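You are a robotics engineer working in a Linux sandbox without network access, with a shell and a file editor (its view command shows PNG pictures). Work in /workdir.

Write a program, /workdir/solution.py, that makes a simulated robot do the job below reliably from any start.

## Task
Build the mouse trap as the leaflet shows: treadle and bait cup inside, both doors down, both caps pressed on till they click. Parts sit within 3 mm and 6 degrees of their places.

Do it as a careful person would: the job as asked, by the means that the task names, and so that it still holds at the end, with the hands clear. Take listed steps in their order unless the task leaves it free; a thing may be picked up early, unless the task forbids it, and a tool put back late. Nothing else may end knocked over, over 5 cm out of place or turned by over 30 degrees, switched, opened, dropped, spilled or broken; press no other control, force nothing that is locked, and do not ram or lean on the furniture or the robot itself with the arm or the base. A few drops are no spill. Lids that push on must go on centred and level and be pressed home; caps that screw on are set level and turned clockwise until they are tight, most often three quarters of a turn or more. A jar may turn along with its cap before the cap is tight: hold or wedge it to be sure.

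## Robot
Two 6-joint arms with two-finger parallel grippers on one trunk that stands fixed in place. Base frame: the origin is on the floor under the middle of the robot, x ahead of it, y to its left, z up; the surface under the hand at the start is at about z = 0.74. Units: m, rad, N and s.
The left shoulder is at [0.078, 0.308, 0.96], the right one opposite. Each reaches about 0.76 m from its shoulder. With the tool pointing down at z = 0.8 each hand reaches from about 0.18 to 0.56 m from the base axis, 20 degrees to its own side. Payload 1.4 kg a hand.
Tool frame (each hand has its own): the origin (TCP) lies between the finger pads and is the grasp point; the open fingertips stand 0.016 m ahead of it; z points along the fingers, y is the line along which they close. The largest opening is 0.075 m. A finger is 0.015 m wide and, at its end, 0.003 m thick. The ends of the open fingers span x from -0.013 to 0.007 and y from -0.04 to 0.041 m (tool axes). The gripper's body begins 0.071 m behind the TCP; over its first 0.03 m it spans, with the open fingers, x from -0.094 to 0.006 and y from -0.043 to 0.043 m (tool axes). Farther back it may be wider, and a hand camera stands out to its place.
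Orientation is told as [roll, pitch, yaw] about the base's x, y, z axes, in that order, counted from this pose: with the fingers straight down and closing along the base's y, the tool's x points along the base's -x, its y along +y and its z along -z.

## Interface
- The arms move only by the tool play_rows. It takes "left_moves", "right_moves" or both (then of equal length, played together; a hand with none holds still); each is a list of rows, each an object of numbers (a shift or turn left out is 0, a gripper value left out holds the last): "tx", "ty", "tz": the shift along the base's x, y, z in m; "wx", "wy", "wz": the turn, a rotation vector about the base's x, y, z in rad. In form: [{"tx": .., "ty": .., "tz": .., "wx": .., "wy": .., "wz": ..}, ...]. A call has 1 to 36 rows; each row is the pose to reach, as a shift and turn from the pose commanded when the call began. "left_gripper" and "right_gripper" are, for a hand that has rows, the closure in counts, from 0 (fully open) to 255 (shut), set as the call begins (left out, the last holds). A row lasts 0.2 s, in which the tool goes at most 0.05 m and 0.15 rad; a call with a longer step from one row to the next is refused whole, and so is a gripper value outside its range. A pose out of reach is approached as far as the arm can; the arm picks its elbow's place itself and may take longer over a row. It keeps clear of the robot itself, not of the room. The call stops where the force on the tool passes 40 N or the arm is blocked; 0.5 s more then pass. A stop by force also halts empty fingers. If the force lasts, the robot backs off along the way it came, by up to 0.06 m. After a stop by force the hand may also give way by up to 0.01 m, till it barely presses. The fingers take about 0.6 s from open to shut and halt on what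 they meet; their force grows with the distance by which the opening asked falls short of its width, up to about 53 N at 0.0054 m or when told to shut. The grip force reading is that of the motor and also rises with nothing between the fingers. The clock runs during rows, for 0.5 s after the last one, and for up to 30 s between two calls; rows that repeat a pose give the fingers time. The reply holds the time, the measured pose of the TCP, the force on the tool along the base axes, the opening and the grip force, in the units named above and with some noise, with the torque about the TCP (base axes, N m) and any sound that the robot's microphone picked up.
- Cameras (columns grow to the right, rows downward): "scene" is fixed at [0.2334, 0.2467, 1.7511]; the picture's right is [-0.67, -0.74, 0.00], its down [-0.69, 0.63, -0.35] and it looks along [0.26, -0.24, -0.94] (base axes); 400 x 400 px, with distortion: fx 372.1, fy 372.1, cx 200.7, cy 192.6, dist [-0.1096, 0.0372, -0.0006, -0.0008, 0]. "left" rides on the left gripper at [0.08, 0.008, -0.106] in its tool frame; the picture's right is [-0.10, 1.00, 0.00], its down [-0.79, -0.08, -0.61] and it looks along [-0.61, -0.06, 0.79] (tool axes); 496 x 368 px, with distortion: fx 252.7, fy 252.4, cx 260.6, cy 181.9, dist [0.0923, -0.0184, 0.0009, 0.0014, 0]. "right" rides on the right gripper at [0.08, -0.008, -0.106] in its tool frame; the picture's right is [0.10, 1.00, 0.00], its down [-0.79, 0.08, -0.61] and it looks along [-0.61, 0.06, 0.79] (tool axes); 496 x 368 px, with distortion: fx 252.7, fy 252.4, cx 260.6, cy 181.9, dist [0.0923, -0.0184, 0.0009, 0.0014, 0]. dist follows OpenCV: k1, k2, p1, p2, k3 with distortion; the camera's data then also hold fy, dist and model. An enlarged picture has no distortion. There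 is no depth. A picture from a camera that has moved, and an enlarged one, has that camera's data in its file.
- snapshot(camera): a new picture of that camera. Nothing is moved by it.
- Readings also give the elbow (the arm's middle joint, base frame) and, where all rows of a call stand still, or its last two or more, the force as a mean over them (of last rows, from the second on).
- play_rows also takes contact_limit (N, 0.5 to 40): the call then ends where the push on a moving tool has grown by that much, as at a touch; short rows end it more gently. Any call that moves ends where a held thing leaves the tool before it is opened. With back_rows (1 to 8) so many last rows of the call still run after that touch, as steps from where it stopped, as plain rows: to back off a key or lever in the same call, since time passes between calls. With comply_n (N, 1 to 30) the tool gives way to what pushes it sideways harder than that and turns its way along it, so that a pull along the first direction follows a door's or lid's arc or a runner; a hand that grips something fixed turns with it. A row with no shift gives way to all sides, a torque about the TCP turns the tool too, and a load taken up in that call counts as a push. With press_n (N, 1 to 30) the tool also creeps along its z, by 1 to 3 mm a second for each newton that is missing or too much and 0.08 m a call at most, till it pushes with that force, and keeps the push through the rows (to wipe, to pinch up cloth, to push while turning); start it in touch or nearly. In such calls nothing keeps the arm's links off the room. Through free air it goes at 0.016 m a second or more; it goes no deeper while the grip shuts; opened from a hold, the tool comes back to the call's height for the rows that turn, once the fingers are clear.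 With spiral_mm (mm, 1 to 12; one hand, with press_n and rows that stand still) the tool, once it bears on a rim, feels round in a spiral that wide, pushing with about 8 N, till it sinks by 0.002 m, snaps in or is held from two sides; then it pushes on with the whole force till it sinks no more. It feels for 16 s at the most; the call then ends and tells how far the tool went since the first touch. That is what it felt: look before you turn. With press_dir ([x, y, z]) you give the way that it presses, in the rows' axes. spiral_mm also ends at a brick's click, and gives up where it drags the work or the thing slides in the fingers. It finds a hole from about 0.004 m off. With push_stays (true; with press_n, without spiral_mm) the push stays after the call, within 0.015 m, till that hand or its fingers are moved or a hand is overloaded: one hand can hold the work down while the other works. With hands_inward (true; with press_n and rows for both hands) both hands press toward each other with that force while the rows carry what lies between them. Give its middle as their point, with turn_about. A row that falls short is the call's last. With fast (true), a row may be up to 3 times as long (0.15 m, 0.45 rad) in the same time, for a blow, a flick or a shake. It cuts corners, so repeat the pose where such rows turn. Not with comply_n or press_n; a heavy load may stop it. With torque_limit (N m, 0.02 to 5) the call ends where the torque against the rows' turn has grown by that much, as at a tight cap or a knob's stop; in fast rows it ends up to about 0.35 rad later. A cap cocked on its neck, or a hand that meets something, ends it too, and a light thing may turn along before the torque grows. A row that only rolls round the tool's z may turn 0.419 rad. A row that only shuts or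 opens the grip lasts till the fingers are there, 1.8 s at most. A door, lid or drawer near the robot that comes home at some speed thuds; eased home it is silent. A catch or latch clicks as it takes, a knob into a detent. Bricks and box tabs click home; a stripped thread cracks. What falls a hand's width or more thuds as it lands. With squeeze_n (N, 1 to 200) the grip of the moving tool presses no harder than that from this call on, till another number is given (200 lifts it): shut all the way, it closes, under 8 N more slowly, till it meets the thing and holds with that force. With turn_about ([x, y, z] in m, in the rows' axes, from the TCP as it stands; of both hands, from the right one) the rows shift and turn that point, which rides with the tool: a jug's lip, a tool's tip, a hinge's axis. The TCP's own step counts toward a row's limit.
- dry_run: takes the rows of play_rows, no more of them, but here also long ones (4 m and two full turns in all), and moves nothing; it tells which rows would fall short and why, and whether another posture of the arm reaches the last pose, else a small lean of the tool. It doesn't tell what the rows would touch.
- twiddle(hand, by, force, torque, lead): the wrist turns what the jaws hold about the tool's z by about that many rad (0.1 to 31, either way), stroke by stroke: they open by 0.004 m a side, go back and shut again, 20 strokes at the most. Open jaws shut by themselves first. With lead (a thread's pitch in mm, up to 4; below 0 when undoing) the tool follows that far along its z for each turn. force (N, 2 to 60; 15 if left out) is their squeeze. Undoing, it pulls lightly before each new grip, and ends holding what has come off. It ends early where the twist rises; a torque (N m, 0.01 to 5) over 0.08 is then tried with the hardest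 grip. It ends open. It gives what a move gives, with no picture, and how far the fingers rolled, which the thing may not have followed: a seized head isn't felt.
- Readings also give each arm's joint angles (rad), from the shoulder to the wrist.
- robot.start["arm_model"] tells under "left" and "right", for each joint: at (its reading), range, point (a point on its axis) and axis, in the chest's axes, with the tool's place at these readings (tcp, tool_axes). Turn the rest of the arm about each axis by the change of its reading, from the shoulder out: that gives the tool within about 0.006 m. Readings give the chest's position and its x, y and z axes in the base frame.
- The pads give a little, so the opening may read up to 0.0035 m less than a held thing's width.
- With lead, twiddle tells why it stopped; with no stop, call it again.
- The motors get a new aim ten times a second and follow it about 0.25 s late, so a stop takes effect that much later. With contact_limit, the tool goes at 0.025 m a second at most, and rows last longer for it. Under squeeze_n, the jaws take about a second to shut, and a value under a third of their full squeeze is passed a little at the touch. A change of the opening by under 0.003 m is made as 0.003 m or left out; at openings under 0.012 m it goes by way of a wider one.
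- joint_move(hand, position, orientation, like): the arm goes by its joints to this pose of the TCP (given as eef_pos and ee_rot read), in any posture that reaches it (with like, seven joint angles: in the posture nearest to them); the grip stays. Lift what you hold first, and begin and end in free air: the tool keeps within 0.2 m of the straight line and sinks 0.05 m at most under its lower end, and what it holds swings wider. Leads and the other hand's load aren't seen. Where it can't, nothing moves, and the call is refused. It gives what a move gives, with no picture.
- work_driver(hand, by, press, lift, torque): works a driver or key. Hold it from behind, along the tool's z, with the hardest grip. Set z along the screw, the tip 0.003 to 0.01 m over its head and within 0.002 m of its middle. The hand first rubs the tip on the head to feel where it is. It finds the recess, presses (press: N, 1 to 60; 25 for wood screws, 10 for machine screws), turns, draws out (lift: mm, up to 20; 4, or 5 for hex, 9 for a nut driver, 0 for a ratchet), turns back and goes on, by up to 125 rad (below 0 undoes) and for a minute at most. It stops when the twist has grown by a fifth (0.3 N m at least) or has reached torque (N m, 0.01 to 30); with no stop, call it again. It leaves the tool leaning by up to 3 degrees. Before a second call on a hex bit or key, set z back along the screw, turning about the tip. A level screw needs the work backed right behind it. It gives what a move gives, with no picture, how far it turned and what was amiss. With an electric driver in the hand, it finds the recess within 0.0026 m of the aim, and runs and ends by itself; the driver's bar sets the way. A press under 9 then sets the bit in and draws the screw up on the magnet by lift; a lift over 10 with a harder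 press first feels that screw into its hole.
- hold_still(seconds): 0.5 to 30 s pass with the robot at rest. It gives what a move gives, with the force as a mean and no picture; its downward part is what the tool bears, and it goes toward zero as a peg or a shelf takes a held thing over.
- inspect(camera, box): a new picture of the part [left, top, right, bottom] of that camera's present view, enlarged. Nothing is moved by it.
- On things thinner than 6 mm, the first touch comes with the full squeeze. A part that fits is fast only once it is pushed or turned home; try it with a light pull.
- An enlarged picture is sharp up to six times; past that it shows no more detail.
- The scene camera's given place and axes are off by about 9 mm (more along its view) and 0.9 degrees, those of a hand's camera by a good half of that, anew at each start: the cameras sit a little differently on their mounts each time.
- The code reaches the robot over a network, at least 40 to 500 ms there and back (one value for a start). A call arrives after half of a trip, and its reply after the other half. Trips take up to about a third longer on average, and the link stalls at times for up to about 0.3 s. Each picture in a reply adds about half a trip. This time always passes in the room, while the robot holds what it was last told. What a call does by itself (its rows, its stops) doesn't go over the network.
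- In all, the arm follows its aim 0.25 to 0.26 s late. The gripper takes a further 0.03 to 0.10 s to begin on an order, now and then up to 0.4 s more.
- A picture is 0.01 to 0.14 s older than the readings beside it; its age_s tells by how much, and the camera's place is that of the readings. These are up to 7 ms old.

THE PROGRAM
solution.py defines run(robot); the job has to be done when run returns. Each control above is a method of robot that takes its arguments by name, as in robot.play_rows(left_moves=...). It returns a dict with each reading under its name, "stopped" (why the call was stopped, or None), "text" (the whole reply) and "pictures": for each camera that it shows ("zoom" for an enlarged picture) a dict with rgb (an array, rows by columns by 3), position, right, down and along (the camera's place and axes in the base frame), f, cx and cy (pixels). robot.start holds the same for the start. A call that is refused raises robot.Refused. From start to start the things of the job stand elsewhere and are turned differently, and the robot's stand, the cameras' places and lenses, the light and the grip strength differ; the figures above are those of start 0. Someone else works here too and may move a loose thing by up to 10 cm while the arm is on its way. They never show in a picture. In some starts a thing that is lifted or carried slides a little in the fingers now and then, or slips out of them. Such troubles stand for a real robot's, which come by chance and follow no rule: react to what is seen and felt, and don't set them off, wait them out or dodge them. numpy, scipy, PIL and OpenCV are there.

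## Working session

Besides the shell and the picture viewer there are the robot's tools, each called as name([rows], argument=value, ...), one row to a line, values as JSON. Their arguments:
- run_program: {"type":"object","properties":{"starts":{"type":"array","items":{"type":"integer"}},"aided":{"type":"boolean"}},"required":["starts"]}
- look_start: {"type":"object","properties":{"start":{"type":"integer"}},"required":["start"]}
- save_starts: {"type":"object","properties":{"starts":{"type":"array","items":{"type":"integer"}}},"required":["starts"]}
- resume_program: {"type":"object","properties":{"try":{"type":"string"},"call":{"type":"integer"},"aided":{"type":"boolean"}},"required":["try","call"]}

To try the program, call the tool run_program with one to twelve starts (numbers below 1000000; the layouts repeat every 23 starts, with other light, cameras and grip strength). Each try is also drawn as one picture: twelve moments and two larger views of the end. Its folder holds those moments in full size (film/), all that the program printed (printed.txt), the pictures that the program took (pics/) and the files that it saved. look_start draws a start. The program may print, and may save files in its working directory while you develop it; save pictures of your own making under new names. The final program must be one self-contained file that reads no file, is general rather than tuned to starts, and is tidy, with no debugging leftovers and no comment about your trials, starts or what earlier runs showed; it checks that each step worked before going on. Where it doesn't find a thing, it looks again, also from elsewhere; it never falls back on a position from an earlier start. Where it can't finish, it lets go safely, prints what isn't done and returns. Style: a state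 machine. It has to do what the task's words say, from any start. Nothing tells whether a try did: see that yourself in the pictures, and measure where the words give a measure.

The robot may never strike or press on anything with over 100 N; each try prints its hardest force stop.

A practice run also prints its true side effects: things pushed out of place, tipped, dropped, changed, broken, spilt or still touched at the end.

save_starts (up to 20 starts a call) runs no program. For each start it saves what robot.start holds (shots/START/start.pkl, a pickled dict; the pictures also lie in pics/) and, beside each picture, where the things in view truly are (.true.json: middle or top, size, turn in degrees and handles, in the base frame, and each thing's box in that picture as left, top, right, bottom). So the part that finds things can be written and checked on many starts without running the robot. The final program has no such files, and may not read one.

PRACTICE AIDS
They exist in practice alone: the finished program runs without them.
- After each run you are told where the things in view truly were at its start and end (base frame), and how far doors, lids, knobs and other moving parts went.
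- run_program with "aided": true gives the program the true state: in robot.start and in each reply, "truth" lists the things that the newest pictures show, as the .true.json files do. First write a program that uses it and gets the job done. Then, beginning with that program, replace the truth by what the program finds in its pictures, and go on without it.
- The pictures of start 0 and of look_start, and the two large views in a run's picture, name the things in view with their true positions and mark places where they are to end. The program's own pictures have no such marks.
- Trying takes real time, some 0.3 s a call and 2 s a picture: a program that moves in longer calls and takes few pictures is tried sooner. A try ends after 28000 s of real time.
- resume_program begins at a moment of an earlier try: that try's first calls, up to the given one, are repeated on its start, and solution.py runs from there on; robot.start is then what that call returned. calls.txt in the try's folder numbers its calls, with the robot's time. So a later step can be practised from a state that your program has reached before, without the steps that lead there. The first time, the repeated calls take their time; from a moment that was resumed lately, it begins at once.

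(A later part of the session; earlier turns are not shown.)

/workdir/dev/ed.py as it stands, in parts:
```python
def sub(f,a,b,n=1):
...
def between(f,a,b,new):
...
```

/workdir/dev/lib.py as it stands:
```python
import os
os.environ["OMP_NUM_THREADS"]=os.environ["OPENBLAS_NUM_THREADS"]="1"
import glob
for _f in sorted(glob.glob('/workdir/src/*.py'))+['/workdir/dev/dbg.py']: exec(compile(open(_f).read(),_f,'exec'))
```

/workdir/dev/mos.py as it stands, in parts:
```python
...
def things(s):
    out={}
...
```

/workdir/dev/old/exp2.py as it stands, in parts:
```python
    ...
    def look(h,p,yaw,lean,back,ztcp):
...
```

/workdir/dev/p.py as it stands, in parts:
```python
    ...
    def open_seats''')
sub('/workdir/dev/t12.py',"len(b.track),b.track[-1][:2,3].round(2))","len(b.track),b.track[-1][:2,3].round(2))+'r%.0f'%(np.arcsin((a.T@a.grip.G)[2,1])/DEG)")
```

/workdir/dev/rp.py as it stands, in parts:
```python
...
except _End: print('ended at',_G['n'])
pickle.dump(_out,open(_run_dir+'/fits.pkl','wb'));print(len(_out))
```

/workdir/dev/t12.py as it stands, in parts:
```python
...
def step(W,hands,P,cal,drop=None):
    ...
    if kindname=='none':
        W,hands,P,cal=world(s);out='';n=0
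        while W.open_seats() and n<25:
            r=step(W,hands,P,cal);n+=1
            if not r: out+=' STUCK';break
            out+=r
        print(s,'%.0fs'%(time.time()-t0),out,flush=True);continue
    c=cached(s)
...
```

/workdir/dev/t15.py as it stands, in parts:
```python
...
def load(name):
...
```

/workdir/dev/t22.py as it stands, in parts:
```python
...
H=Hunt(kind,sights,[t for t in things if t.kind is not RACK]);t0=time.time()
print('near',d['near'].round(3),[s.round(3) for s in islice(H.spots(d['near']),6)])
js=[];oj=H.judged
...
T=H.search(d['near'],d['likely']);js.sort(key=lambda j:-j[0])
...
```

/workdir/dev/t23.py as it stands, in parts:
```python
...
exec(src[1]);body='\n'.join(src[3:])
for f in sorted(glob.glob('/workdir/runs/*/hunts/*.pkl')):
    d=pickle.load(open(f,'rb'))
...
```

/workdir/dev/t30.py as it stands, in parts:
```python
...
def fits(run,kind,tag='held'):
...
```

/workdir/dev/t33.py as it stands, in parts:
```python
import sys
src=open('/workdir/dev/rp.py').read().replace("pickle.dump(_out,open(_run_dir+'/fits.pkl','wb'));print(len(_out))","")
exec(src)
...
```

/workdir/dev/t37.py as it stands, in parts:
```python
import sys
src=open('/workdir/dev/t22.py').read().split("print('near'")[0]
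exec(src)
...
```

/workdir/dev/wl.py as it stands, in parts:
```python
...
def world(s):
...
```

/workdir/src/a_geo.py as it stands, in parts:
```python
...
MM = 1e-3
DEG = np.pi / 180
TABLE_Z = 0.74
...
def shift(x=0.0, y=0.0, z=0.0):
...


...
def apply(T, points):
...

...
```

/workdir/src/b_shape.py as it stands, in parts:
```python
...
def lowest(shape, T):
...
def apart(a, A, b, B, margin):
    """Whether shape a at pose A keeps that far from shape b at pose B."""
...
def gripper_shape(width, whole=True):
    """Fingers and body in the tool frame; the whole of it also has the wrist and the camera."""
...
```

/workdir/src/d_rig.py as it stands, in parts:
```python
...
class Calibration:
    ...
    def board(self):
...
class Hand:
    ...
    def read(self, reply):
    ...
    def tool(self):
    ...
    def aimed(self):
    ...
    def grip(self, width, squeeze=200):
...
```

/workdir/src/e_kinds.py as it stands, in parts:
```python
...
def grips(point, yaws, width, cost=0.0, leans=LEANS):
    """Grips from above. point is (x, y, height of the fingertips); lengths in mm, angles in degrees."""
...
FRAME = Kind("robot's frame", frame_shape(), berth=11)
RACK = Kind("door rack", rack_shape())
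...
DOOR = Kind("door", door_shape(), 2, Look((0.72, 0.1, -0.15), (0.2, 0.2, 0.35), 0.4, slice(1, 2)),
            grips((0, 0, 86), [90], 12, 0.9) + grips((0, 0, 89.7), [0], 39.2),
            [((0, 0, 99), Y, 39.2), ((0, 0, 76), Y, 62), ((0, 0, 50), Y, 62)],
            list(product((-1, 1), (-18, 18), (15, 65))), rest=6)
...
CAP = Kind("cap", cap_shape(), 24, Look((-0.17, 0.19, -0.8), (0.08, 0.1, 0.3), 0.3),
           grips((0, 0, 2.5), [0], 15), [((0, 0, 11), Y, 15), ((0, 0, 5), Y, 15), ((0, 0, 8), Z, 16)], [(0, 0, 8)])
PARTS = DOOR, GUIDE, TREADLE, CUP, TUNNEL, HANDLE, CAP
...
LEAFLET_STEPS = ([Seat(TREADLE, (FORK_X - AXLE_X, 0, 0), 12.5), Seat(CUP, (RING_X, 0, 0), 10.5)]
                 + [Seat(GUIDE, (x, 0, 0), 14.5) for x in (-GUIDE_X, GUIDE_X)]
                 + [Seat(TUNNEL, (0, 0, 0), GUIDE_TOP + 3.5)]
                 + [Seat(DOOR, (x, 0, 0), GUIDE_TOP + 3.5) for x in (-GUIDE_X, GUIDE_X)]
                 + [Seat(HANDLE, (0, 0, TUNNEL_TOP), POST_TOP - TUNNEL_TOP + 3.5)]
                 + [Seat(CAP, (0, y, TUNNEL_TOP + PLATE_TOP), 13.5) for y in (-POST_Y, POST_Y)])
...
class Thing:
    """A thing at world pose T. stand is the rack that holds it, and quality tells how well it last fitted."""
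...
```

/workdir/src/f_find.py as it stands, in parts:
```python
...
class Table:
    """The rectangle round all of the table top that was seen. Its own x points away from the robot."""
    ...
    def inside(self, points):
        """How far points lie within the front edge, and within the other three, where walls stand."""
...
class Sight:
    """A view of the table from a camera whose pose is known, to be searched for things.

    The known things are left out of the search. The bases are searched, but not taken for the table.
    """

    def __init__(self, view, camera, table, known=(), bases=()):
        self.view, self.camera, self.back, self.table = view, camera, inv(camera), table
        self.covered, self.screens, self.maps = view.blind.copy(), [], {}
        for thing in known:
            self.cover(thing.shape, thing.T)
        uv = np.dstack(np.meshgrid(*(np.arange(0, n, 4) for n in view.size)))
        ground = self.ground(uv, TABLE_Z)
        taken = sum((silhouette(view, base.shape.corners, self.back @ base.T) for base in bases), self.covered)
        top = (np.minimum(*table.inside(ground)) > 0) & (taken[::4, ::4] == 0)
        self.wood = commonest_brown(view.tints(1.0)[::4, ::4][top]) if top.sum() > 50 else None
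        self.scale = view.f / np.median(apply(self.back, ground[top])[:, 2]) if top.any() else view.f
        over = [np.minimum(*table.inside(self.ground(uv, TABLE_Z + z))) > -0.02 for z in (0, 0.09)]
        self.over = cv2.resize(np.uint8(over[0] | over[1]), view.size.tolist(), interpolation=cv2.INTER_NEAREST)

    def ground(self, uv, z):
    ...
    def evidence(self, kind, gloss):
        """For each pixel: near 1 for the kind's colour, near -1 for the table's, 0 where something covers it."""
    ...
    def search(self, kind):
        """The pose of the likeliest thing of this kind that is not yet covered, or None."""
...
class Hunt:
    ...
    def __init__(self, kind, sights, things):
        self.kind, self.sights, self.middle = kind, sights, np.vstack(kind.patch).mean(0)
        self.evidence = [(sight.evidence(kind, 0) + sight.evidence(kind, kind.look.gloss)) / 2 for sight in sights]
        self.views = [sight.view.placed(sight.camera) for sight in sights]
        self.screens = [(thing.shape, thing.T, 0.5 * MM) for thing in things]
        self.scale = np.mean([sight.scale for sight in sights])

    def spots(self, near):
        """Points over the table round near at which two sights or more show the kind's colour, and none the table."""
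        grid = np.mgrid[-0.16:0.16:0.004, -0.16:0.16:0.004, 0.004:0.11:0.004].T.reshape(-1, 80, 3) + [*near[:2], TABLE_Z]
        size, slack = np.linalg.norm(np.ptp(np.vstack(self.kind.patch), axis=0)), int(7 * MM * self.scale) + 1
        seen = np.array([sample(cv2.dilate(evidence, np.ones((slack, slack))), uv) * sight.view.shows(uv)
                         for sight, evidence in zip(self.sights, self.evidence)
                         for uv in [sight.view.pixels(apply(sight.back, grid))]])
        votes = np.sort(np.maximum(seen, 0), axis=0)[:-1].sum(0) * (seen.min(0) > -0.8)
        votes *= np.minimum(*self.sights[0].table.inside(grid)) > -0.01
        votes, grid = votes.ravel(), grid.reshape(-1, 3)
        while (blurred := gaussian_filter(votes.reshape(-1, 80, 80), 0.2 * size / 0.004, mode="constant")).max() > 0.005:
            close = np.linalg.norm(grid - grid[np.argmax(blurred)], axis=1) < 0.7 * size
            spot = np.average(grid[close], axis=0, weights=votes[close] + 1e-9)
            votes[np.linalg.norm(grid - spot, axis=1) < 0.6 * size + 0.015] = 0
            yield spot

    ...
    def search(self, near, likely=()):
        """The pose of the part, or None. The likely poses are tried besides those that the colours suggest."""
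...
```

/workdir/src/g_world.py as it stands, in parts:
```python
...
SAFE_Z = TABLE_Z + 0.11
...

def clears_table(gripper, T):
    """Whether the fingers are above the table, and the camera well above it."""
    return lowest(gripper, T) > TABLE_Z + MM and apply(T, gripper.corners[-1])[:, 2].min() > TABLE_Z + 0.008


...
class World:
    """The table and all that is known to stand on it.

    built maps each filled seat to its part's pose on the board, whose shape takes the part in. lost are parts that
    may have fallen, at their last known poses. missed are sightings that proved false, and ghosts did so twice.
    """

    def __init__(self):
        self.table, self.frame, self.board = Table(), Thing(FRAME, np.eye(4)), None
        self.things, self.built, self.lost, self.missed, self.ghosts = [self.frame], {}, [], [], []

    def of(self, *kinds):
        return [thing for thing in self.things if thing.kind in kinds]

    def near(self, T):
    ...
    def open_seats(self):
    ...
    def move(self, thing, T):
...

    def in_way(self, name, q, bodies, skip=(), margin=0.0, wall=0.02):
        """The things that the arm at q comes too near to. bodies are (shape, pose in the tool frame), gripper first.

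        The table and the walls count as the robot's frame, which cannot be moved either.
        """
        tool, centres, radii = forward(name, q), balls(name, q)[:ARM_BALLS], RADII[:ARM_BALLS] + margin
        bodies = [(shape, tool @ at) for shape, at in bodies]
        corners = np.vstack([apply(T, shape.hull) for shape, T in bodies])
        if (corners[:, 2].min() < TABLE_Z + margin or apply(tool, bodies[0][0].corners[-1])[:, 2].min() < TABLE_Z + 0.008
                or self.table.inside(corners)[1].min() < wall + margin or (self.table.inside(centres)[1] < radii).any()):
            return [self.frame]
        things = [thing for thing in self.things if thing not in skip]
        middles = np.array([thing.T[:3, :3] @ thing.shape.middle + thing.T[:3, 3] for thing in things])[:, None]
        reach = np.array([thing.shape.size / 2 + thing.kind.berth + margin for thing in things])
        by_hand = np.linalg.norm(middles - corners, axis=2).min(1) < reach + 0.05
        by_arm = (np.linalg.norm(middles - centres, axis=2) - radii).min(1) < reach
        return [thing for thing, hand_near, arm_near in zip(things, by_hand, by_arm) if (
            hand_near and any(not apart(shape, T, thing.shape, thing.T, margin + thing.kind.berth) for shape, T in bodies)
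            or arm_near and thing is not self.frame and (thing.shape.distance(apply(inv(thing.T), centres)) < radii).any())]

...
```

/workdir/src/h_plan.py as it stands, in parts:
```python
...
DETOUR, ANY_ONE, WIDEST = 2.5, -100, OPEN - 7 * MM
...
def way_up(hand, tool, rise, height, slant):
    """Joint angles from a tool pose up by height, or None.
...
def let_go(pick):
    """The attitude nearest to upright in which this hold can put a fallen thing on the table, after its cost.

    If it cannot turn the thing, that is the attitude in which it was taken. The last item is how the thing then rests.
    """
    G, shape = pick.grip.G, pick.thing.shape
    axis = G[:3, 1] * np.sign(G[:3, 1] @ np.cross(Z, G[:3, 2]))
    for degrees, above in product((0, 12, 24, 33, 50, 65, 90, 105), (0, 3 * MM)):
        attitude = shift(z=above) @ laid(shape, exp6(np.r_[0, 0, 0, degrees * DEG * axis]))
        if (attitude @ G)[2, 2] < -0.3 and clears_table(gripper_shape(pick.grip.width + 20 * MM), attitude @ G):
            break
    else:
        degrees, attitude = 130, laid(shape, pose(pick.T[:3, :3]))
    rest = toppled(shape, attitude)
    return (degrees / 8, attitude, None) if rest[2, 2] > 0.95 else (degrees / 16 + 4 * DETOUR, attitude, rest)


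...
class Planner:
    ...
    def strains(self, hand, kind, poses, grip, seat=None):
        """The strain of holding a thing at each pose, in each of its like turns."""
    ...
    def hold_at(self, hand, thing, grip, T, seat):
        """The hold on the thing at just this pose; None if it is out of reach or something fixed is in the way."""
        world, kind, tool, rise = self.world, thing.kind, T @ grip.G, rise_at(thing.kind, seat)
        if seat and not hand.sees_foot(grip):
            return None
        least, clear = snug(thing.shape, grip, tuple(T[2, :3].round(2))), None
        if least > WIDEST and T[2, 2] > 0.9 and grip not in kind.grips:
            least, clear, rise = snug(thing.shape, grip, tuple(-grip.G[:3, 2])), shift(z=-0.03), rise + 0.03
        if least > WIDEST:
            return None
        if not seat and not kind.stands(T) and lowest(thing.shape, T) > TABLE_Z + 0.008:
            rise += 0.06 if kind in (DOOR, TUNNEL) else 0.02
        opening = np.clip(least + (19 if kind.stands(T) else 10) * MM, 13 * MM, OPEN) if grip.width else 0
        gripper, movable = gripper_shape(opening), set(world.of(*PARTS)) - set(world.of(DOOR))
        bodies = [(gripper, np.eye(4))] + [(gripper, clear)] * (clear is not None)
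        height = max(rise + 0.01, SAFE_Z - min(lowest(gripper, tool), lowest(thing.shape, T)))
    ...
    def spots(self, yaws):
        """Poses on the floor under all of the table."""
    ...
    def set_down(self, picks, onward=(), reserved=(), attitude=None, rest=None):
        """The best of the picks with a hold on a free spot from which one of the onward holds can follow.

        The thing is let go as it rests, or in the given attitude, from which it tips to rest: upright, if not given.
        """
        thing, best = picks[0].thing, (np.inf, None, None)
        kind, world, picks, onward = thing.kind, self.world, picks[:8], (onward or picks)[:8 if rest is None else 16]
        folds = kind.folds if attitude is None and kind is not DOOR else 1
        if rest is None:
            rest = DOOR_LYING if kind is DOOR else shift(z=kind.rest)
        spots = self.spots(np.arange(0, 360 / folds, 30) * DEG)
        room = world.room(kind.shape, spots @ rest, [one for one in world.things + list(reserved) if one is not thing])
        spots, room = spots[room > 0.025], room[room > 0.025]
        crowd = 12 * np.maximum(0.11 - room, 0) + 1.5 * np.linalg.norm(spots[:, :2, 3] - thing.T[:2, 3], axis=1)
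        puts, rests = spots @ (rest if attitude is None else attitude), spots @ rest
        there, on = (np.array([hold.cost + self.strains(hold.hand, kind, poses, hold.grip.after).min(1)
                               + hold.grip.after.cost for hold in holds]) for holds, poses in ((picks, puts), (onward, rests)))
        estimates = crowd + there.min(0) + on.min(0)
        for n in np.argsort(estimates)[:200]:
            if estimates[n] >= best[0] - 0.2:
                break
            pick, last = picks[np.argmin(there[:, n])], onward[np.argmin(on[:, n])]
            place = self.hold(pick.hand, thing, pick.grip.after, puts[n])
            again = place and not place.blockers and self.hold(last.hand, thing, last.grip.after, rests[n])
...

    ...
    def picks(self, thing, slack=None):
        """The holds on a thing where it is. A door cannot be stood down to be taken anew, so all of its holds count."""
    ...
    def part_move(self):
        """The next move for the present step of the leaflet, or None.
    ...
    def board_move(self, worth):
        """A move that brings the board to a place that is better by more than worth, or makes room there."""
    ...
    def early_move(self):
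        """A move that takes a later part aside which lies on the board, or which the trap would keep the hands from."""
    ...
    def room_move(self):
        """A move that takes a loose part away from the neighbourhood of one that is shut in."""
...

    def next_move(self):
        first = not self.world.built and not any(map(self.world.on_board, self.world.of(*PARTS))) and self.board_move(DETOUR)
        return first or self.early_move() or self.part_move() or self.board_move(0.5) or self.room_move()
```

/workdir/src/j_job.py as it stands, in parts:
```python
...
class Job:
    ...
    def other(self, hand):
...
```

```bash
cd /workdir/dev; cat > t38.py <<'E'
import sys
src=open('/workdir/dev/rp.py').read().replace("pickle.dump(_out,open(_run_dir+'/fits.pkl','wb'));print(len(_out))","")
exec(src)
j=_job[0];p=j.place;h=p.hand
np.set_printoptions(precision=4,suppress=True)
print('T',p.T,'G',p.grip.G,'clear',p.clear,'rise',p.rise,'opening',p.opening,sep='\n')
pickle.dump(dict(T=p.T,G=p.grip.G,hold=h.hold,clear=p.clear,rise=p.rise,opening=p.opening,tool=h.tool(),aimed=h.aimed(),things=[(t.kind.name,t.T) for t in j.world.things[1:]]),open('/workdir/dev/sv/p105.pkl','wb'))
print(h.tool()@h.hold)
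E
time timeout 560 python t38.py 036_start105 533 2>&1 | tail -24
```

```text
ended at 533
T
[[ 0.    -1.     0.     0.375]
 [ 1.     0.     0.    -0.425]
 [ 0.     0.     1.     0.743]
 [ 0.     0.     0.     1.   ]]
G
[[-0.5711  0.     -0.8209  0.0057]
 [ 0.      1.      0.      0.0313]
 [ 0.8209  0.     -0.5711  0.0458]
 [ 0.      0.      0.      1.    ]]
clear
[[ 1.    0.    0.    0.  ]
 [ 0.    1.    0.    0.  ]
 [ 0.    0.    1.   -0.03]
 [ 0.    0.    0.    1.  ]]
rise
0.055
opening
0.029199999999999997
[[-0.018  -0.9998  0.0096  0.3753]
 [ 0.9993 -0.0177  0.0321 -0.4265]
 [-0.0319  0.0102  0.9994  0.7444]
 [ 0.      0.      0.      1.    ]]
real	2m35.232s
user	2m37.336s
sys	0m3.149s
```

```bash
cd /workdir/dev; cat > t39.py <<'E'
import pickle,sys,numpy as np
f=open('/workdir/runs/036_start105/log.pks','rb');n=0
while n<538:
    name,k,r=pickle.load(f)
    if 529<=n<=536 and isinstance(r,dict): print(n,name,np.round(r['right_eef_pos'],4),np.round(r['right_ee_rot'],3),r['right_ft_force'],r['right_width'],r.get('heard'),len(k.get('right_moves',[])), {a:round(b,4) for a,b in k.get('right_moves',[{}])[-1].items() if a[0]=='t'})
    n+=1
E
python t39.py; grep -c "DRAG\|lean 55" ../runs/03[0-6]*/notes.txt | grep -v ":0"; grep -h "MOVE guide.* w10 " ../runs/0[23]*/notes.txt | cut -c1-120
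```

```text
529 play_rows [ 0.3409 -0.4202  0.7892] [0.065 0.935 1.618] [0.3, 0.0, -0.1] 0.0096 None 2 {'tx': 0.0, 'ty': 0.0, 'tz': -0.0045}
530 play_rows [ 0.3407 -0.4202  0.7846] [0.068 0.936 1.621] [-0.8, -0.4, 0.2] 0.0096 None 2 {'tx': 0.0, 'ty': 0.0, 'tz': -0.0045}
531 play_rows [ 0.3411 -0.4202  0.7821] [0.07  0.939 1.625] [0.3, 2.4, 6.2] 0.0096 None 2 {'tx': 0.0, 'ty': 0.0, 'tz': -0.0045}
532 play_rows [ 0.3426 -0.4198  0.7832] [0.082 0.96  1.646] [-1.6, 6.0, 17.7] 0.0096 None 2 {'tx': 0.0, 'ty': 0.0, 'tz': -0.0045}
533 play_rows [ 0.3424 -0.4193  0.785 ] [0.08  0.969 1.649] [-1.0, 0.7, 6.0] 0.0096 None 3 {'tx': 0.0015, 'ty': -0.0003, 'tz': 0.0072}
534 play_rows [ 0.3457 -0.4198  0.7862] [0.049 0.974 1.623] [0.8, 1.1, 2.6] 0.0296 None 7 {'tx': 0.0, 'ty': 0.0, 'tz': 0.0}
535 play_rows [ 0.3407 -0.3966  0.8013] [0.086 0.967 1.651] [0.1, -0.5, -1.3] 0.0296 None 10 {'tx': -0.001, 'ty': 0.0248, 'tz': 0.0174}
536 play_rows [ 0.3376 -0.3732  0.8909] [0.07  0.951 1.616] [-0.8, 0.2, 0.4] 0.0296 None 16 {'tx': -0.0021, 'ty': 0.0238, 'tz': 0.0915}
../runs/032_start2/notes.txt:4
../runs/033_start80/notes.txt:1
../runs/034_start64/notes.txt:4
../runs/036_start105/notes.txt:1
../runs/036_start110/notes.txt:5
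[508 622s] MOVE guide left lean 56 w10 cost 0.1 0.3 [0.4488 0.3301] -> [0.475 0.475]
[586 735s] MOVE guide left lean 53 w10 cost 0.7 0.8 [0.4595 0.5005] -> [0.45 0.45]
[669 880s] MOVE guide right lean 42 w10 cost 0.4 0.6 [0.3896 0.2876] -> [ 0.4 -0.3]
[1455 1828s] MOVE guide right lean 54 w10 cost 0.2 0.6 [ 0.3415 -0.1338] -> [0.4   0.025]
[1538 1959s] MOVE guide right lean 52 w10 cost 1.1 0.7 [0.3881 0.0373] -> [0.4  0.05]
[498 711s] MOVE guide right lean 55 w10 cost 0.4 0.5 [ 0.3432 -0.1047] -> [ 0.375 -0.425]
```

```bash
cd /workdir/dev; grep -n "clears_table\|\.berth\|\.over\b" ../src/*.py | cut -c1-170; cat ed.py; cat > e1.py <<'E'
from ed import *
sub('g_world','''def clears_table(gripper, T):
    """Whether the fingers are above the table, and the camera well above it."""
    return lowest(gripper, T) > TABLE_Z + MM and apply(T, gripper.corners[-1])[:, 2].min() > TABLE_Z + 0.008
''','''def clears_table(gripper, T):
    """Whether the fingers are above the table, and the rest of the hand well above it."""
    return lowest(gripper, T) > TABLE_Z + MM and apply(T, np.vstack(gripper.corners[-4:]))[:, 2].min() > TABLE_Z + 0.008
''')
sub('h_plan','product((0, 12, 24, 33, 50, 65, 90, 105), (0, 3 * MM))','product((0, 5, 12, 24, 33, 50, 65, 90, 105), (0, 3 * MM))')
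sub('h_plan','shift(z=-0.03), rise + 0.03','shift(-0.005, 0, -0.04), rise + 0.03')
sub('h_plan','''        crowd = 12 * np.maximum(0.11 - room, 0) + 1.5 * np.linalg.norm(spots[:, :2, 3] - thing.T[:2, 3], axis=1)
        puts,''','''        crowd = ((12 if attitude is None else 24) * np.maximum(0.11 - room, 0)
                 + 1.5 * np.linalg.norm(spots[:, :2, 3] - thing.T[:2, 3], axis=1))
        puts,''')
sub('f_find','''        self.over = cv2.resize(np.uint8(over[0] | over[1]), view.size.tolist(), interpolation=cv2.INTER_NEAREST)
''','''        self.over, self.upon = (cv2.resize(np.uint8(mask), view.size.tolist(), interpolation=cv2.INTER_NEAREST)
                                for mask in (over[0] | over[1], np.minimum(*table.inside(ground)) > -0.003))
''')
sub('f_find','''    The known things are left out of the search. The bases are searched, but not taken for the table.
''','''    The known things are left out of the search. The bases are searched, but not taken for the table.
    over marks the pixels that may show something on the table, and upon those with the table behind them.
''')
sub('f_find','''        self.evidence = [(sight.evidence(kind, 0) + sight.evidence(kind, kind.look.gloss)) / 2 for sight in sights]
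''','''        self.evidence = [(sight.evidence(kind, 0) + sight.evidence(kind, kind.look.gloss)) * np.float32(0.15 + 0.35 * sight.upon)
                         for sight in sights]
''')
E
PYTHONPATH=. python e1.py; python t22.py 036_start105 3
```

```text
../src/e_kinds.py:113:        self.rest, self.squeeze, self.berth = TABLE_Z + rest * MM, squeeze, berth * MM
../src/f_find.py:81:        self.over = cv2.resize(np.uint8(over[0] | over[1]), view.size.tolist(), interpolation=cv2.INTER_NEAREST)
../src/f_find.py:100:            self.maps[kind, gloss] = (own - wood - 0.004) / (own + wood + 0.012) * (kind is LEAFLET or self.over)
../src/g_world.py:14:def clears_table(gripper, T):
../src/g_world.py:108:        reach = np.array([thing.shape.size / 2 + thing.kind.berth + margin for thing in things])
../src/g_world.py:112:            hand_near and any(not apart(shape, T, thing.shape, thing.T, margin + thing.kind.berth) for shape, T in bodies)
../src/g_world.py:118:            berth = other.kind.berth + 3 * MM
../src/h_plan.py:50:        if (attitude @ G)[2, 2] < -0.3 and clears_table(gripper_shape(pick.grip.width + 20 * MM), attitude @ G):
def sub(f,a,b,n=1):
    f=f if '/' in f else [x for x in __import__('glob').glob('/workdir/src/*.py') if x.split('/')[-1].startswith(f)][0]
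    s=open(f).read()
    assert s.count(a)>=1,(f,a)
    assert n==0 or s.count(a)==1,('many',f,a)
    open(f,'w').write(s.replace(a,b))
def between(f,a,b,new):
    f=f if '/' in f else [x for x in __import__('glob').glob('/workdir/src/*.py') if x.split('/')[-1].startswith(f)][0]
    s=open(f).read();i=s.index(a);j=s.index(b,i) if b else len(s)
    open(f,'w').write(s[:i]+new+s[j:])
near [ 0.375 -0.427  0.779] [array([ 0.38 , -0.452,  0.779]), array([ 0.495, -0.488,  0.795]), array([ 0.276, -0.455,  0.805])]
(array([ 0.382, -0.409,  0.749]), array([ 1.  , -0.01,  0.03])) [(323, np.float64(0.69), array([ 0.382, -0.409,  0.749])), (322, np.float64(0.69), array([ 0.382, -0.409,  0.749])), (322, np.float64(0.69), array([ 0.382, -0.409,  0.749]))] 27.17858910560608
```

```bash
cd /workdir/dev; cat > t40.py <<'E'
import sys,glob
src=open('/workdir/dev/t22.py').read().split("print('near'")[0].split('\n')
exec(src[1]);body='\n'.join(src[3:])
fs=sorted(glob.glob('/workdir/runs/*/hunts/*.pkl'))[int(sys.argv[1])::2]
for f in fs:
    d=pickle.load(open(f,'rb'))
    is105='036_start105' in f and np.linalg.norm(d['near'][:2]-[0.38,-0.445])<0.1
    if d['T'] is None and not is105: continue
    try: exec(body)
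    except Exception as e: print(f,repr(e));continue
    ref=apply(d['T'],H.middle) if d['T'] is not None else np.array([0.382,-0.443,0.749])
    e=[(s.evidence(kind,0)+s.evidence(kind,kind.look.gloss))/2 for s in H.sights];out=[]
    for w,p in (1,1),(0.3,1),(0.3,2),(0.1,1):
        H.evidence=[np.float32(np.where(x>0,np.abs(x*(w+(1-w)*s.upon))**p,x*(w+(1-w)*s.upon))) for x,s in zip(e,H.sights)]
        sp=[round(np.linalg.norm(s-ref)/MM) for s in islice(H.spots(d["near"]),5)]
        out.append('%d@%d'%(min(sp),np.argmin(sp)) if sp else '-')
    print(f[14:-4].replace('/hunts',''),d['kind'],*out,flush=True)
E
(python t40.py 0 > a.txt & python t40.py 1 > b.txt; wait); sort a.txt b.txt | column -c 200
```

```text
bash: column: command not found
```

```bash
cd /workdir/dev; sort a.txt b.txt | sed 's/_start/s/' | paste - - - | cut -c1-200
```

```text
019s48/1 guide 10@0 10@0 10@0 10@0	019s48/2 guide 8@0 8@0 5@0 8@0	019s49/1 treadle 10@0 10@0 8@0 10@0
019s50/1 door 16@0 16@0 16@0 16@0	019s50/2 door 13@0 13@0 13@0 13@0	019s50/4 door 12@0 12@0 12@0 12@0
019s50/5 door 14@0 14@0 14@0 14@0	019s50/6 door 18@0 18@0 17@0 18@0	019s50/7 door 15@0 15@0 15@0 15@0
021s54/1 cup 10@0 10@0 10@0 10@0	021s54/3 cap 6@1 6@1 9@1 6@1	021s55/1 tunnel 49@0 49@0 49@0 49@0
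021s55/2 door 21@0 21@0 18@0 21@0	021s56/1 treadle 15@0 15@0 15@0 15@0	021s56/3 cap 10@3 10@3 7@4 10@3
021s57/1 handle 22@0 22@0 22@0 22@0	021s57/2 cap 7@0 7@0 7@0 7@0	021s57/3 cup 4@0 4@0 4@0 4@0
021s57/4 cup 17@0 17@0 17@0 17@0	021s57/5 guide 11@0 11@0 12@0 11@0	021s58/1 guide 24@0 24@0 23@0 24@0
021s58/4 guide 24@0 22@0 20@0 22@0	021s58/5 guide 20@0 20@0 19@0 20@0	021s58/6 tunnel 18@0 18@0 18@0 18@0
021s59/1 guide 15@0 15@0 14@0 15@0	021s59/2 guide 10@0 10@0 10@0 10@0	021s59/3 guide 13@0 13@0 14@0 13@0
021s59/4 guide 65@0 65@0 63@0 65@0	021s59/5 guide 23@0 23@0 23@0 23@0	026s60/1 treadle 11@0 11@0 11@0 11@0
026s60/10 cap 9@0 9@0 9@0 9@0	026s60/2 guide 18@0 18@0 15@0 18@0	026s60/3 guide 7@0 7@0 8@0 7@0
026s60/4 tunnel 12@0 12@0 12@0 12@0	026s60/6 door 10@0 10@0 10@0 10@0	026s60/8 cap 3@0 3@0 3@0 3@0
026s61/1 door 15@0 15@0 15@0 15@0	026s66/1 tunnel 13@0 13@0 13@0 13@0	029s18/1 tunnel 48@0 48@0 48@0 48@0
033s77/1 treadle 7@0 7@0 5@0 7@0	033s77/2 tunnel 7@0 7@0 7@0 7@0	033s77/3 handle 37@0 37@0 36@0 37@0
033s78/1 handle 16@0 16@0 16@0 16@0	033s78/10 cap 8@0 8@0 9@0 8@0	033s78/11 cap 6@0 6@0 6@0 6@0
033s78/12 cap 9@0 9@0 8@0 9@0	033s78/13 cap 8@0 8@0 8@0 8@0	033s78/14 cap 5@0 5@0 5@0 5@0
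033s78/4 cap 9@0 9@0 9@0 9@0	033s78/5 cap 8@0 8@0 8@0 8@0	033s78/6 cap 6@0 6@0 6@0 6@0
033s78/7 cap 9@0 9@0 9@0 9@0	033s78/8 cap 10@0 10@0 10@0 10@0	033s79/1 door 14@0 14@0 14@0 14@0
033s79/2 door 15@0 15@0 15@0 15@0	033s79/3 door 15@0 15@0 15@0 15@0	033s79/4 door 13@0 13@0 13@0 13@0
033s79/5 cap 25@0 25@0 22@0 25@0	033s80/1 handle 16@0 16@0 17@0 16@0	033s80/2 door 177@4 177@3 165@2 177@3
033s80/3 door 13@0 13@0 13@0 13@0	034s67/1 handle 24@0 24@0 24@0 24@0	034s69/1 guide 26@0 26@0 27@0 26@0
034s70/1 treadle 15@0 15@0 15@0 15@0	034s70/2 cup 10@0 10@0 10@0 10@0	034s70/3 cup 11@0 11@0 11@0 11@0
034s70/4 cup 13@0 13@0 14@0 13@0	034s70/5 handle 26@0 26@0 26@0 26@0	034s82/1 door 7@0 7@0 6@0 7@0
035s86/1 treadle 9@0 9@0 8@0 9@0	035s86/2 handle 17@0 17@0 17@0 17@0	035s86/3 handle 17@1 17@0 18@0 17@0
035s86/4 handle 37@0 37@0 37@0 37@0	035s86/5 cap 4@0 4@0 5@0 4@0	036s104/1 treadle 14@0 14@0 14@0 14@0
036s105/1 cup 3@0 3@0 3@0 3@0	036s105/2 guide 19@0 18@0 17@0 18@0	036s105/3 guide 43@0 31@0 24@0 26@0
036s105/4 guide 43@0 32@0 25@0 26@0	036s93/1 handle 21@0 21@0 22@0 21@0	036s93/2 cup 7@0 7@0 7@0 7@0
036s93/3 cup 2@0 2@0 2@0 2@0		
```

```bash
cd /workdir/dev; cat inject.py; cat > e1.py <<'E'
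from ed import *
sub('f_find','votes = np.sort(np.maximum(seen, 0), axis=0)[:-1].sum(0)','votes = np.sort(np.maximum(seen, 0) ** 2, axis=0)[:-1].sum(0)')
sub('g_world','''    may have fallen, at their last known poses. missed are sightings that proved false, and ghosts did so twice.
''','''    may have fallen, at their last known poses. missed are sightings that proved false, and ghosts did so twice.
    care is the share of each thing's berth that the hands keep to.
''')
sub('g_world','''        self.table, self.frame, self.board = Table(), Thing(FRAME, np.eye(4)), None
''','''        self.table, self.frame, self.board, self.care = Table(), Thing(FRAME, np.eye(4)), None, 1
''')
sub('g_world','''            hand_near and any(not apart(shape, T, thing.shape, thing.T, margin + thing.kind.berth) for shape, T in bodies)
''','''            hand_near and not all(apart(*body, thing.shape, thing.T, margin + self.care * thing.kind.berth) for body in bodies)
''')
sub('g_world','berth = other.kind.berth + 3 * MM','berth = self.care * other.kind.berth + 3 * MM')
sub('h_plan','''    def next_move(self):
        first =''','''    def tight_move(self):
        """The next move for the present step of the leaflet if the hands may come closer to things than usual."""
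        self.world.care = 0.5
        return self.part_move()

    def next_move(self):
        self.world.care = 1
        first =''')
sub('h_plan','or self.board_move(0.5) or self.room_move()','or self.board_move(0.5) or self.room_move() or self.tight_move()')
sub('/workdir/dev/t12.py','''        W,hands,P,cal=world(s);out='';n=0
''','''        W,hands,P,cal=world(s);out='';n=0
        if 'JIT' in os.environ:
            jr=np.random.default_rng(s);J=np.array(eval(os.environ['JIT']))*MM
            for t in W.things[1:]:
                if t.kind is not RACK: W.move(t,shift(*(J+jr.normal(0,1.5*MM,2)))@t.T)
''')
sub('/workdir/dev/t12.py',"    a,b=mv\n","    a,b=mv\n    if W.care<1: print('  tight',s,a.thing.kind.name)\n")
E
PYTHONPATH=. python e1.py; (JIT="-7,0" python t12.py none 0 10 > a.txt & python t22.py 036_start105 3 > b.txt; wait); cat a.txt b.txt
```

```text
# ---- practice only: let things go while they are carried, to exercise the recovery
_INJ = {}
def _injecting(s, name):
    inner = _Rec.__getattr__(s, name)
    if name != 'play_rows': return inner
    def call(**k):
        job = _G.get('job'); side = 'left' if 'left_moves' in k else 'right'
        hand = job and job.hands[side == 'right']; rows = k[side + '_moves']
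        if 'rng' not in _INJ:
            _INJ['rng'] = rng = np.random.default_rng(int(abs(s.start['left_eef_pos'][0] * 1e4 + s.start['right_eef_pos'][1] * 1e7)) + _SALT)
            _INJ['todo'] = list(rng.choice(_KINDS, _COUNT, replace=False)); note('INJECT plan', _INJ['todo'])
        if not (hand and hand.load and hand.load.kind.name in _INJ['todo'] and _G.get('state') in _STATES and len(rows) > 3) or _INJ['rng'].random() > _CHANCE:
            return inner(**k)
        _INJ['todo'].remove(hand.load.kind.name)
        n = int(_INJ['rng'].integers(1, len(rows) - 1))
        inner(**{side + '_moves': rows[:n]})
        rel = []
        for r in rows[n:n + 3]:
            a, b = (np.array([x[c] for c in ('tx', 'ty', 'tz', 'wx', 'wy', 'wz')]) for x in (rows[n - 1], r))
            rel.append(dict(zip(('tx', 'ty', 'tz', 'wx', 'wy', 'wz'), np.r_[b[:3] - a[:3], (Rotation.from_rotvec(b[3:]) * Rotation.from_rotvec(a[3:]).inv()).as_rotvec()].tolist())))
        inner(**{side + '_moves': rel, side + '_gripper': max(0, int(255 * (1 - (hand.width + 0.016) / OPEN)))})
        r = dict(inner(**{side + '_moves': [{'tx': 0}] * 7, side + '_gripper': 255})); r['stopped'] = 'injected'
        note('INJECTED', hand.load.kind.name, _G['state'], np.round(r[side + '_eef_pos'], 3), 'w', r[side + '_width'])
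        return r
    return call
class _Inj(_Rec):
    __getattr__ = _injecting
_run2 = run
def run(robot): _run2(_Inj(robot))
10 98s  boa:R5h20> tre:R0h71 cup:R24h30 gui:L46h83 gui:L24h20> gui:R12h91 tun:R36h20> tun:R12h99 doo:R0h71 doo:R12h90 han:R12h90 cap:R0h104 STUCK
near [ 0.375 -0.427  0.779] [array([ 0.38 , -0.443,  0.772])]
(array([ 0.382, -0.409,  0.749]), array([-1.  ,  0.01,  0.03])) [(322, np.float64(0.69), array([ 0.382, -0.409,  0.749])), (322, np.float64(0.69), array([ 0.382, -0.409,  0.749])), (322, np.float64(0.69), array([ 0.382, -0.409,  0.749]))] 23.328628540039062
```

```bash
cd /workdir/dev; cat > t36.py <<'E'
exec(open('/workdir/dev/wl.py').read())
W,hands,P,cal=world(10)
jr=np.random.default_rng(10);J=np.array([-7,0])*MM
for t in W.things[1:]:
    if t.kind is not RACK: W.move(t,shift(*(J+jr.normal(0,1.5*MM,2)))@t.T)
for d in W.of(DOOR): W.things.remove(d)
cap=min(W.of(CAP),key=lambda t:t.T[0,3]);print(cap.T[:3,3])
h=hands[1];W.care=0.5
GG=grips((0,0,2.5),[0],15,0,(-46,-41,-36,-30,-25))
for g in GG:
    for k in (6,7,8):
        T=cap.T@CAP.turns[k];tool=T@g.G;gs=gripper_shape(0.034)
        height=SAFE_Z-min(lowest(gs,tool),0.74)
        print('%4.0f'%(np.arcsin(g.G[0,2])/DEG),k,end=' ')
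        for rise,sl in (0.025,0.7),(0.025,1.3),(0.025,2),(0.015,1.3),(0.015,2):
            way=way_up(h,tool,rise,height,sl)
            if way is None: print('None',end=' ');continue
            print(''.join(W.in_way(h.name,q,[(gs,np.eye(4))],[cap])[0].kind.name[0] if W.in_way(h.name,q,[(gs,np.eye(4))],[cap]) else '.' for q in way),end=' ')
        print()
E
timeout 500 python t36.py; grep -n "cap" ../runs/*/notes.txt | grep "MOVE cap" | grep "\[ 0.1[67]" | cut -c1-150
```

```text
[ 0.1665 -0.2717  0.74  ]
 -46 6 r.r.... r.r.... None r..... None 
 -46 7 rb..... rb..... None None None 
 -46 8 rbr.... rbrbb.. None None None 
 -41 6 r.rr... r.r.... r.r.... r..... r..... 
 -41 7 r...... r...... r...... r..... r..... 
 -41 8 r.rr... r.r.... r.r.... r..... r.b... 
 -36 6 ..rr... ..r.... ..r.... ...... ...... 
 -36 7 ...r... ....... ....... ...... ...... 
 -36 8 ..rr... ..r.... ..r.... ...... ...... 
 -30 6 .rrr... .rrr... .rr.... .r.... .r.... 
 -30 7 ...r... ....... ....... ...... ...... 
 -30 8 .rrr... .rrr... .rr.... .r.... .r.... 
 -25 6 .rrrr.. .rrr... .rr.... .r.... .r.... 
 -25 7 ..rr... ..r.... ..r.... ...... ...... 
 -25 8 .rrrr.. .rrr... .rr.... .r.... .r.... 
../runs/018_start33/notes.txt:461:[601 772s] MOVE cap right lean 36 w15 cost 1.2 1.5 [ 0.1696 -0.2677] -> seat
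```

```bash
cd /workdir/dev; cat > t41.py <<'E'
import sys
sys.argv=['x','none','0'];__name__='m'
exec(open('/workdir/dev/t12.py').read())
s=10;W,hands,P,cal=world(s)
jr=np.random.default_rng(s);J=np.array([-7,0])*MM
for t in W.things[1:]:
    if t.kind is not RACK: W.move(t,shift(*(J+jr.normal(0,1.5*MM,2)))@t.T)
while W.open_seats():
    r=step(W,hands,P,cal)
    if not r: break
pickle.dump(([(t.kind.name,t.T) for t in W.things[1:]],[(LEAFLET_STEPS.index(st),T) for st,T in W.built.items()]),open('sv/stuck10.pkl','wb'))
cap=W.of(CAP)[0];print(cap.T[:3,3],W.board.T[:3,3],W.care,P.picks(cap))
h=hands[1];g=CAP.grips[0];gs=gripper_shape(0.034)
print(P.strains(h,CAP,cap.T,g).round(2))
for k in 6,7,8:
    tool=cap.T@CAP.turns[k]@g.G;height=SAFE_Z-min(lowest(gs,tool),0.74)
    for sl in 0.7,0,1.3:
        way=way_up(h,tool,0.025,height,sl)
        print(k,sl,way and ''.join(W.in_way(h.name,q,[(gs,np.eye(4))],[cap])[0].kind.name[0] if W.in_way(h.name,q,[(gs,np.eye(4))],[cap]) else '.' for q in way))
    print(P.hold_at(h,cap,g,cap.T@CAP.turns[k],None))
E
timeout 500 python t41.py
```

```text
[ 0.1665 -0.2717  0.74  ] [ 0.325 -0.225  0.754] 0.5 []
[0.11 0.09 0.07 0.05 0.04 0.02 0.02 0.01 0.01 0.01 0.02 0.02 0.04 0.05 0.07 0.09 0.11  inf  inf  inf  inf  inf  inf  inf]
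6 0.7 bbrrbb.
6 0 bbrrrrr
6 1.3 bbrbbbb
None
7 0.7 bbbrbb.
7 0 bbbrrrr
7 1.3 bbbbbbb
None
8 0.7 bbrrbb.
8 0 bbrrrrr
8 1.3 bbrbbbb
None
```

```bash
cd /workdir/dev; cat > e1.py <<'E'
from ed import *
sub('g_world','''    care is the share of each thing's berth that the hands keep to.
''','''    tight are the things that the hands may come closer to than usual.
''')
sub('g_world','self.table, self.frame, self.board, self.care = Table(), Thing(FRAME, np.eye(4)), None, 1','self.table, self.frame, self.board, self.tight = Table(), Thing(FRAME, np.eye(4)), None, []')
sub('g_world','margin + self.care * thing.kind.berth)','margin + self.berth(thing))')
sub('g_world','berth = self.care * other.kind.berth + 3 * MM','berth = self.berth(other) + 3 * MM')
sub('g_world','''    def in_way(self''','''    def berth(self, thing):
        return thing.kind.berth / (2 if thing in self.tight else 1)

    def in_way(self''')
between('h_plan','    def tight_move(self):',None,'''    def tight_move(self):
        """The next move for the present step of the leaflet if the hands may come closer to all things."""
        self.world.tight = list(self.world.things)
        return self.part_move()

    def next_move(self):
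        world = self.world
        parts, world.tight = world.of(*PARTS), []
        if not all(apart(part.shape, part.T, FRAME.shape, np.eye(4), 0.08) or self.picks(part, ANY_ONE) for part in parts):
            world.tight = [world.frame]
        first = not world.built and not any(map(world.on_board, parts)) and self.board_move(DETOUR)
        return first or self.early_move() or self.part_move() or self.board_move(0.5) or self.room_move() or self.tight_move()
''')
sub('/workdir/dev/t12.py',"    if W.care<1: print('  tight',s,a.thing.kind.name)\n","    if W.tight: print('  tight',len(W.tight),s,a.thing.kind.name)\n")
E
PYTHONPATH=. python e1.py; grep -n "^def apart" -A22 ../src/b_shape.py; (JIT="-7,0" python t12.py none 0 10 > a.txt & JIT="-10,-3" python t12.py none 0 10 > b.txt; wait); cat a.txt b.txt
```

```text
150:def apart(a, A, b, B, margin):
151-    """Whether shape a at pose A keeps that far from shape b at pose B."""
152-    T = inv(B) @ A
153-    if np.linalg.norm(apply(T, a.middle) - b.middle) > (a.size + b.size) / 2 + margin:
154-        return True
155-    for one, other, at in ((a, b, T), (b, a, inv(T))):
156-        P = apply(at, one.skin)
157-        P = P[((P > other.low - margin) & (P < other.high + margin)).all(1)]
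158-        if len(P) and other.distance(P).min() < margin:
159-            return False
160-    return True
161-
162-
163-BOARD_TOP = 14.0
164-POST_Y, POST_TOP, GUIDE_X, FORK_X, RING_X = 43.0, 73.8, 78.8, -45.0, 38.0
165-AXLE_X, GUIDE_TOP, TUNNEL_TOP, MESH, PLATE_TOP = -22.0, 78.0, 60.0, 6.35, 3.4
166-
167-
168-def board_shape():
169-    """Origin in the middle of the top face, x towards the ring."""
170-    s = Shape(3.0)
171-    s.box((-110.4, 110.4), (-58.3, 58.3), (-BOARD_TOP, 0), 2.2, 0.7)
172-    for b in (-1, 1):
  tight 1 10 cap
10 87s  cap:R36h39> boa:R5h20> tre:R0h60 cup:R24h36 gui:L36h73 gui:L46h84 tun:R36h108 doo:R0h62 doo:R12h74 han:R12h97 cap:R12h84 cap:R0h128
  tight 1 10 treadle
  tight 1 10 cup
  tight 1 10 guide
  tight 1 10 guide
  tight 1 10 tunnel
  tight 1 10 door
  tight 1 10 door
  tight 1 10 handle
  tight 1 10 cap
10 87s  tre:R0h43 cup:R24h34 gui:L36h36 gui:L46h48 tun:R36h112 doo:R0h58 doo:R24h59 han:R0h81 cap:R12h117 STUCK
```

```bash
cd /workdir/dev; for r in ../runs/*_start{10,33,56,79,102,125}; do [ -f $r/notes.txt ] && { echo $r; grep -A9 "MOVE cap right lean 36" $r/notes.txt | grep "MOVE\|loose" | head -4 | cut -c1-150; }; done
```

```text
../runs/009_start33
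../runs/011_start33
../runs/012_start33
../runs/014_start33
../runs/015_start33
../runs/016_start33
../runs/017_start33
../runs/018_start33
[601 772s] MOVE cap right lean 36 w15 cost 1.2 1.5 [ 0.1696 -0.2677] -> seat
[605 782s]  loose #181 q0.89 n61 d(-0.25 -0.09 0.12 | -0.03 0.03 0.00) sd(0.3 0.2 1.3|0.5 0.5 0.5)  truth[-6.3  2.4  0.1] yaw-0
[607 784s]  loose #182 q0.93 n55 d(0.89 0.57 0.04 | 0.08 0.33 0.00) sd(0.1 0.2 1.1|0.5 0.5 0.5)  truth[-5.4  2.9  0. ] yaw-0
../runs/021_start56
../runs/033_start79
../runs/034_start102
../runs/036_start125
```

```bash
cd /workdir/dev; for r in ../runs/*_start{56,79,102,125}; do echo $r; grep "MOVE cap" $r/notes.txt | head -4 | cut -c1-150; done; grep -m3 "MOVE board" ../runs/036_start125/notes.txt; grep -n "board" ../runs/036_start125/printed.txt | head -3; cat ev.sh | head -20
```

```text
../runs/021_start56
[586 709s] MOVE cap right lean 12 w15 cost 0.0 0.0 [ 0.25   -0.1396] -> seat
../runs/033_start79
[958 1471s] MOVE cap right lean 12 w15 cost 0.0 0.0 [ 0.249  -0.1383] -> seat
[1033 1566s] MOVE cap right lean 12 w15 cost 0.0 0.0 [ 0.4323 -0.2211] -> seat
../runs/034_start102
[575 962s] MOVE cap right lean 0 w15 cost 0.0 0.1 [ 0.2494 -0.1383] -> seat
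../runs/036_start125
[593 965s] MOVE cap right lean 12 w15 cost 0.0 0.0 [ 0.2495 -0.1394] -> seat
#!/bin/bash
# ev.sh RUN : events after the first drop or trouble
for f in /workdir/runs/*$1*/notes.txt; do echo "== $f"; grep -E "MOVE|TROUBLE|HUNTED|INJECT|REFUSED|EXTRA|REROUTE|UNJAM|WITHDRAW|GIVE_UP|Error|FAIL" $f | grep -v "head pan" | grep -v -E "'heard': '(snap|thud)'}" | sed -E 's/ sd\([^)]*\)//; s/ cpu [0-9]+//; s/ d\([^)]*\)//; s/ [0-9]+s\]/]/; s/np\.str_//g; s/ lean / /; s/ cost//; s/  +/ /g; s/\), \([0-9]+, [0-9.]+\), \([0-9]+, [0-9.]+\)\]/)]/' | awk -v all=${2:-0} '{ if ($2!="MOVE" || hot>0 || all) print; if ($2!="MOVE") hot=2; else hot-- }' | cut -c1-150; done
```

```bash
cd /workdir/dev; for r in ../runs/*_start{56,79,102}; do echo $r; tail -3 $r/printed.txt | cut -c1-150; grep MOVE $r/notes.txt | cut -c1-100 | tail -4; done; grep -h "MOVE" ../runs/018_start33/notes.txt | cut -c1-100; tail -2 ../runs/018_start33/printed.txt
```

```text
../runs/021_start56
There is no way to fetch the cap.
Not built in: cap, cap
calls 699 cpu 171
[422 513s] MOVE door right lean 0 w39 cost 0.1 0.2 [ 0.2508 -0.3949] -> seat
[483 582s] MOVE door right lean 24 w39 cost 0.9 0.2 [ 0.2118 -0.4347] -> seat
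[542 653s] MOVE handle right lean 0 w13 cost 0.1 0.2 [ 0.4232 -0.3615] -> seat
[586 709s] MOVE cap right lean 12 w15 cost 0.0 0.0 [ 0.25   -0.1396] -> seat
../runs/033_start79
There is no way to fetch the cap.
Not built in: cap
calls 1069 cpu 479
[850 1316s] MOVE door right lean 24 w39 cost 0.7 0.2 [ 0.2113 -0.4345] -> seat
[912 1404s] MOVE handle right lean 0 w13 cost 0.1 0.2 [ 0.4223 -0.3601] -> seat
[958 1471s] MOVE cap right lean 12 w15 cost 0.0 0.0 [ 0.249  -0.1383] -> seat
[1033 1566s] MOVE cap right lean 12 w15 cost 0.0 0.0 [ 0.4323 -0.2211] -> seat
../runs/034_start102
There is no way to fetch the cap.
Not built in: cap
calls 774 cpu 267
[413 690s] MOVE door right lean 0 w39 cost 0.1 0.2 [ 0.2499 -0.3961] -> seat
[472 786s] MOVE door right lean 0 w39 cost 0.1 0.4 [ 0.2089 -0.4369] -> seat
[533 887s] MOVE handle right lean 15 w13 cost 0.4 0.4 [ 0.4225 -0.3608] -> seat
[575 962s] MOVE cap right lean 0 w15 cost 0.0 0.1 [ 0.2494 -0.1383] -> seat
[109 139s] MOVE treadle right lean 0 w4 cost 0.0 0.0 [ 0.2896 -0.0842] -> seat
[152 193s] MOVE cup right lean 24 w24 cost 0.2 0.2 [ 0.4851 -0.0085] -> seat
[194 247s] MOVE guide left lean 36 w16 cost 0.9 1.1 [0.5313 0.0731] -> seat
[239 306s] MOVE guide left lean 46 w16 cost 2.1 1.7 [0.6476 0.0757] -> seat
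[284 364s] MOVE tunnel right lean 36 w56 cost 0.7 0.6 [ 0.598  -0.0693] -> seat
[378 482s] MOVE door right lean 12 w39 cost 0.1 0.0 [ 0.2487 -0.3944] -> seat
[446 565s] MOVE door right lean 24 w39 cost 0.6 0.2 [ 0.2092 -0.4344] -> seat
[507 641s] MOVE handle right lean 0 w13 cost 0.1 0.2 [ 0.4211 -0.3603] -> seat
[549 697s] MOVE cap right lean 12 w15 cost 0.0 0.0 [ 0.2489 -0.1382] -> seat
[601 772s] MOVE cap right lean 36 w15 cost 1.2 1.5 [ 0.1696 -0.2677] -> seat
Not built in: cap
calls 652 cpu 114
```

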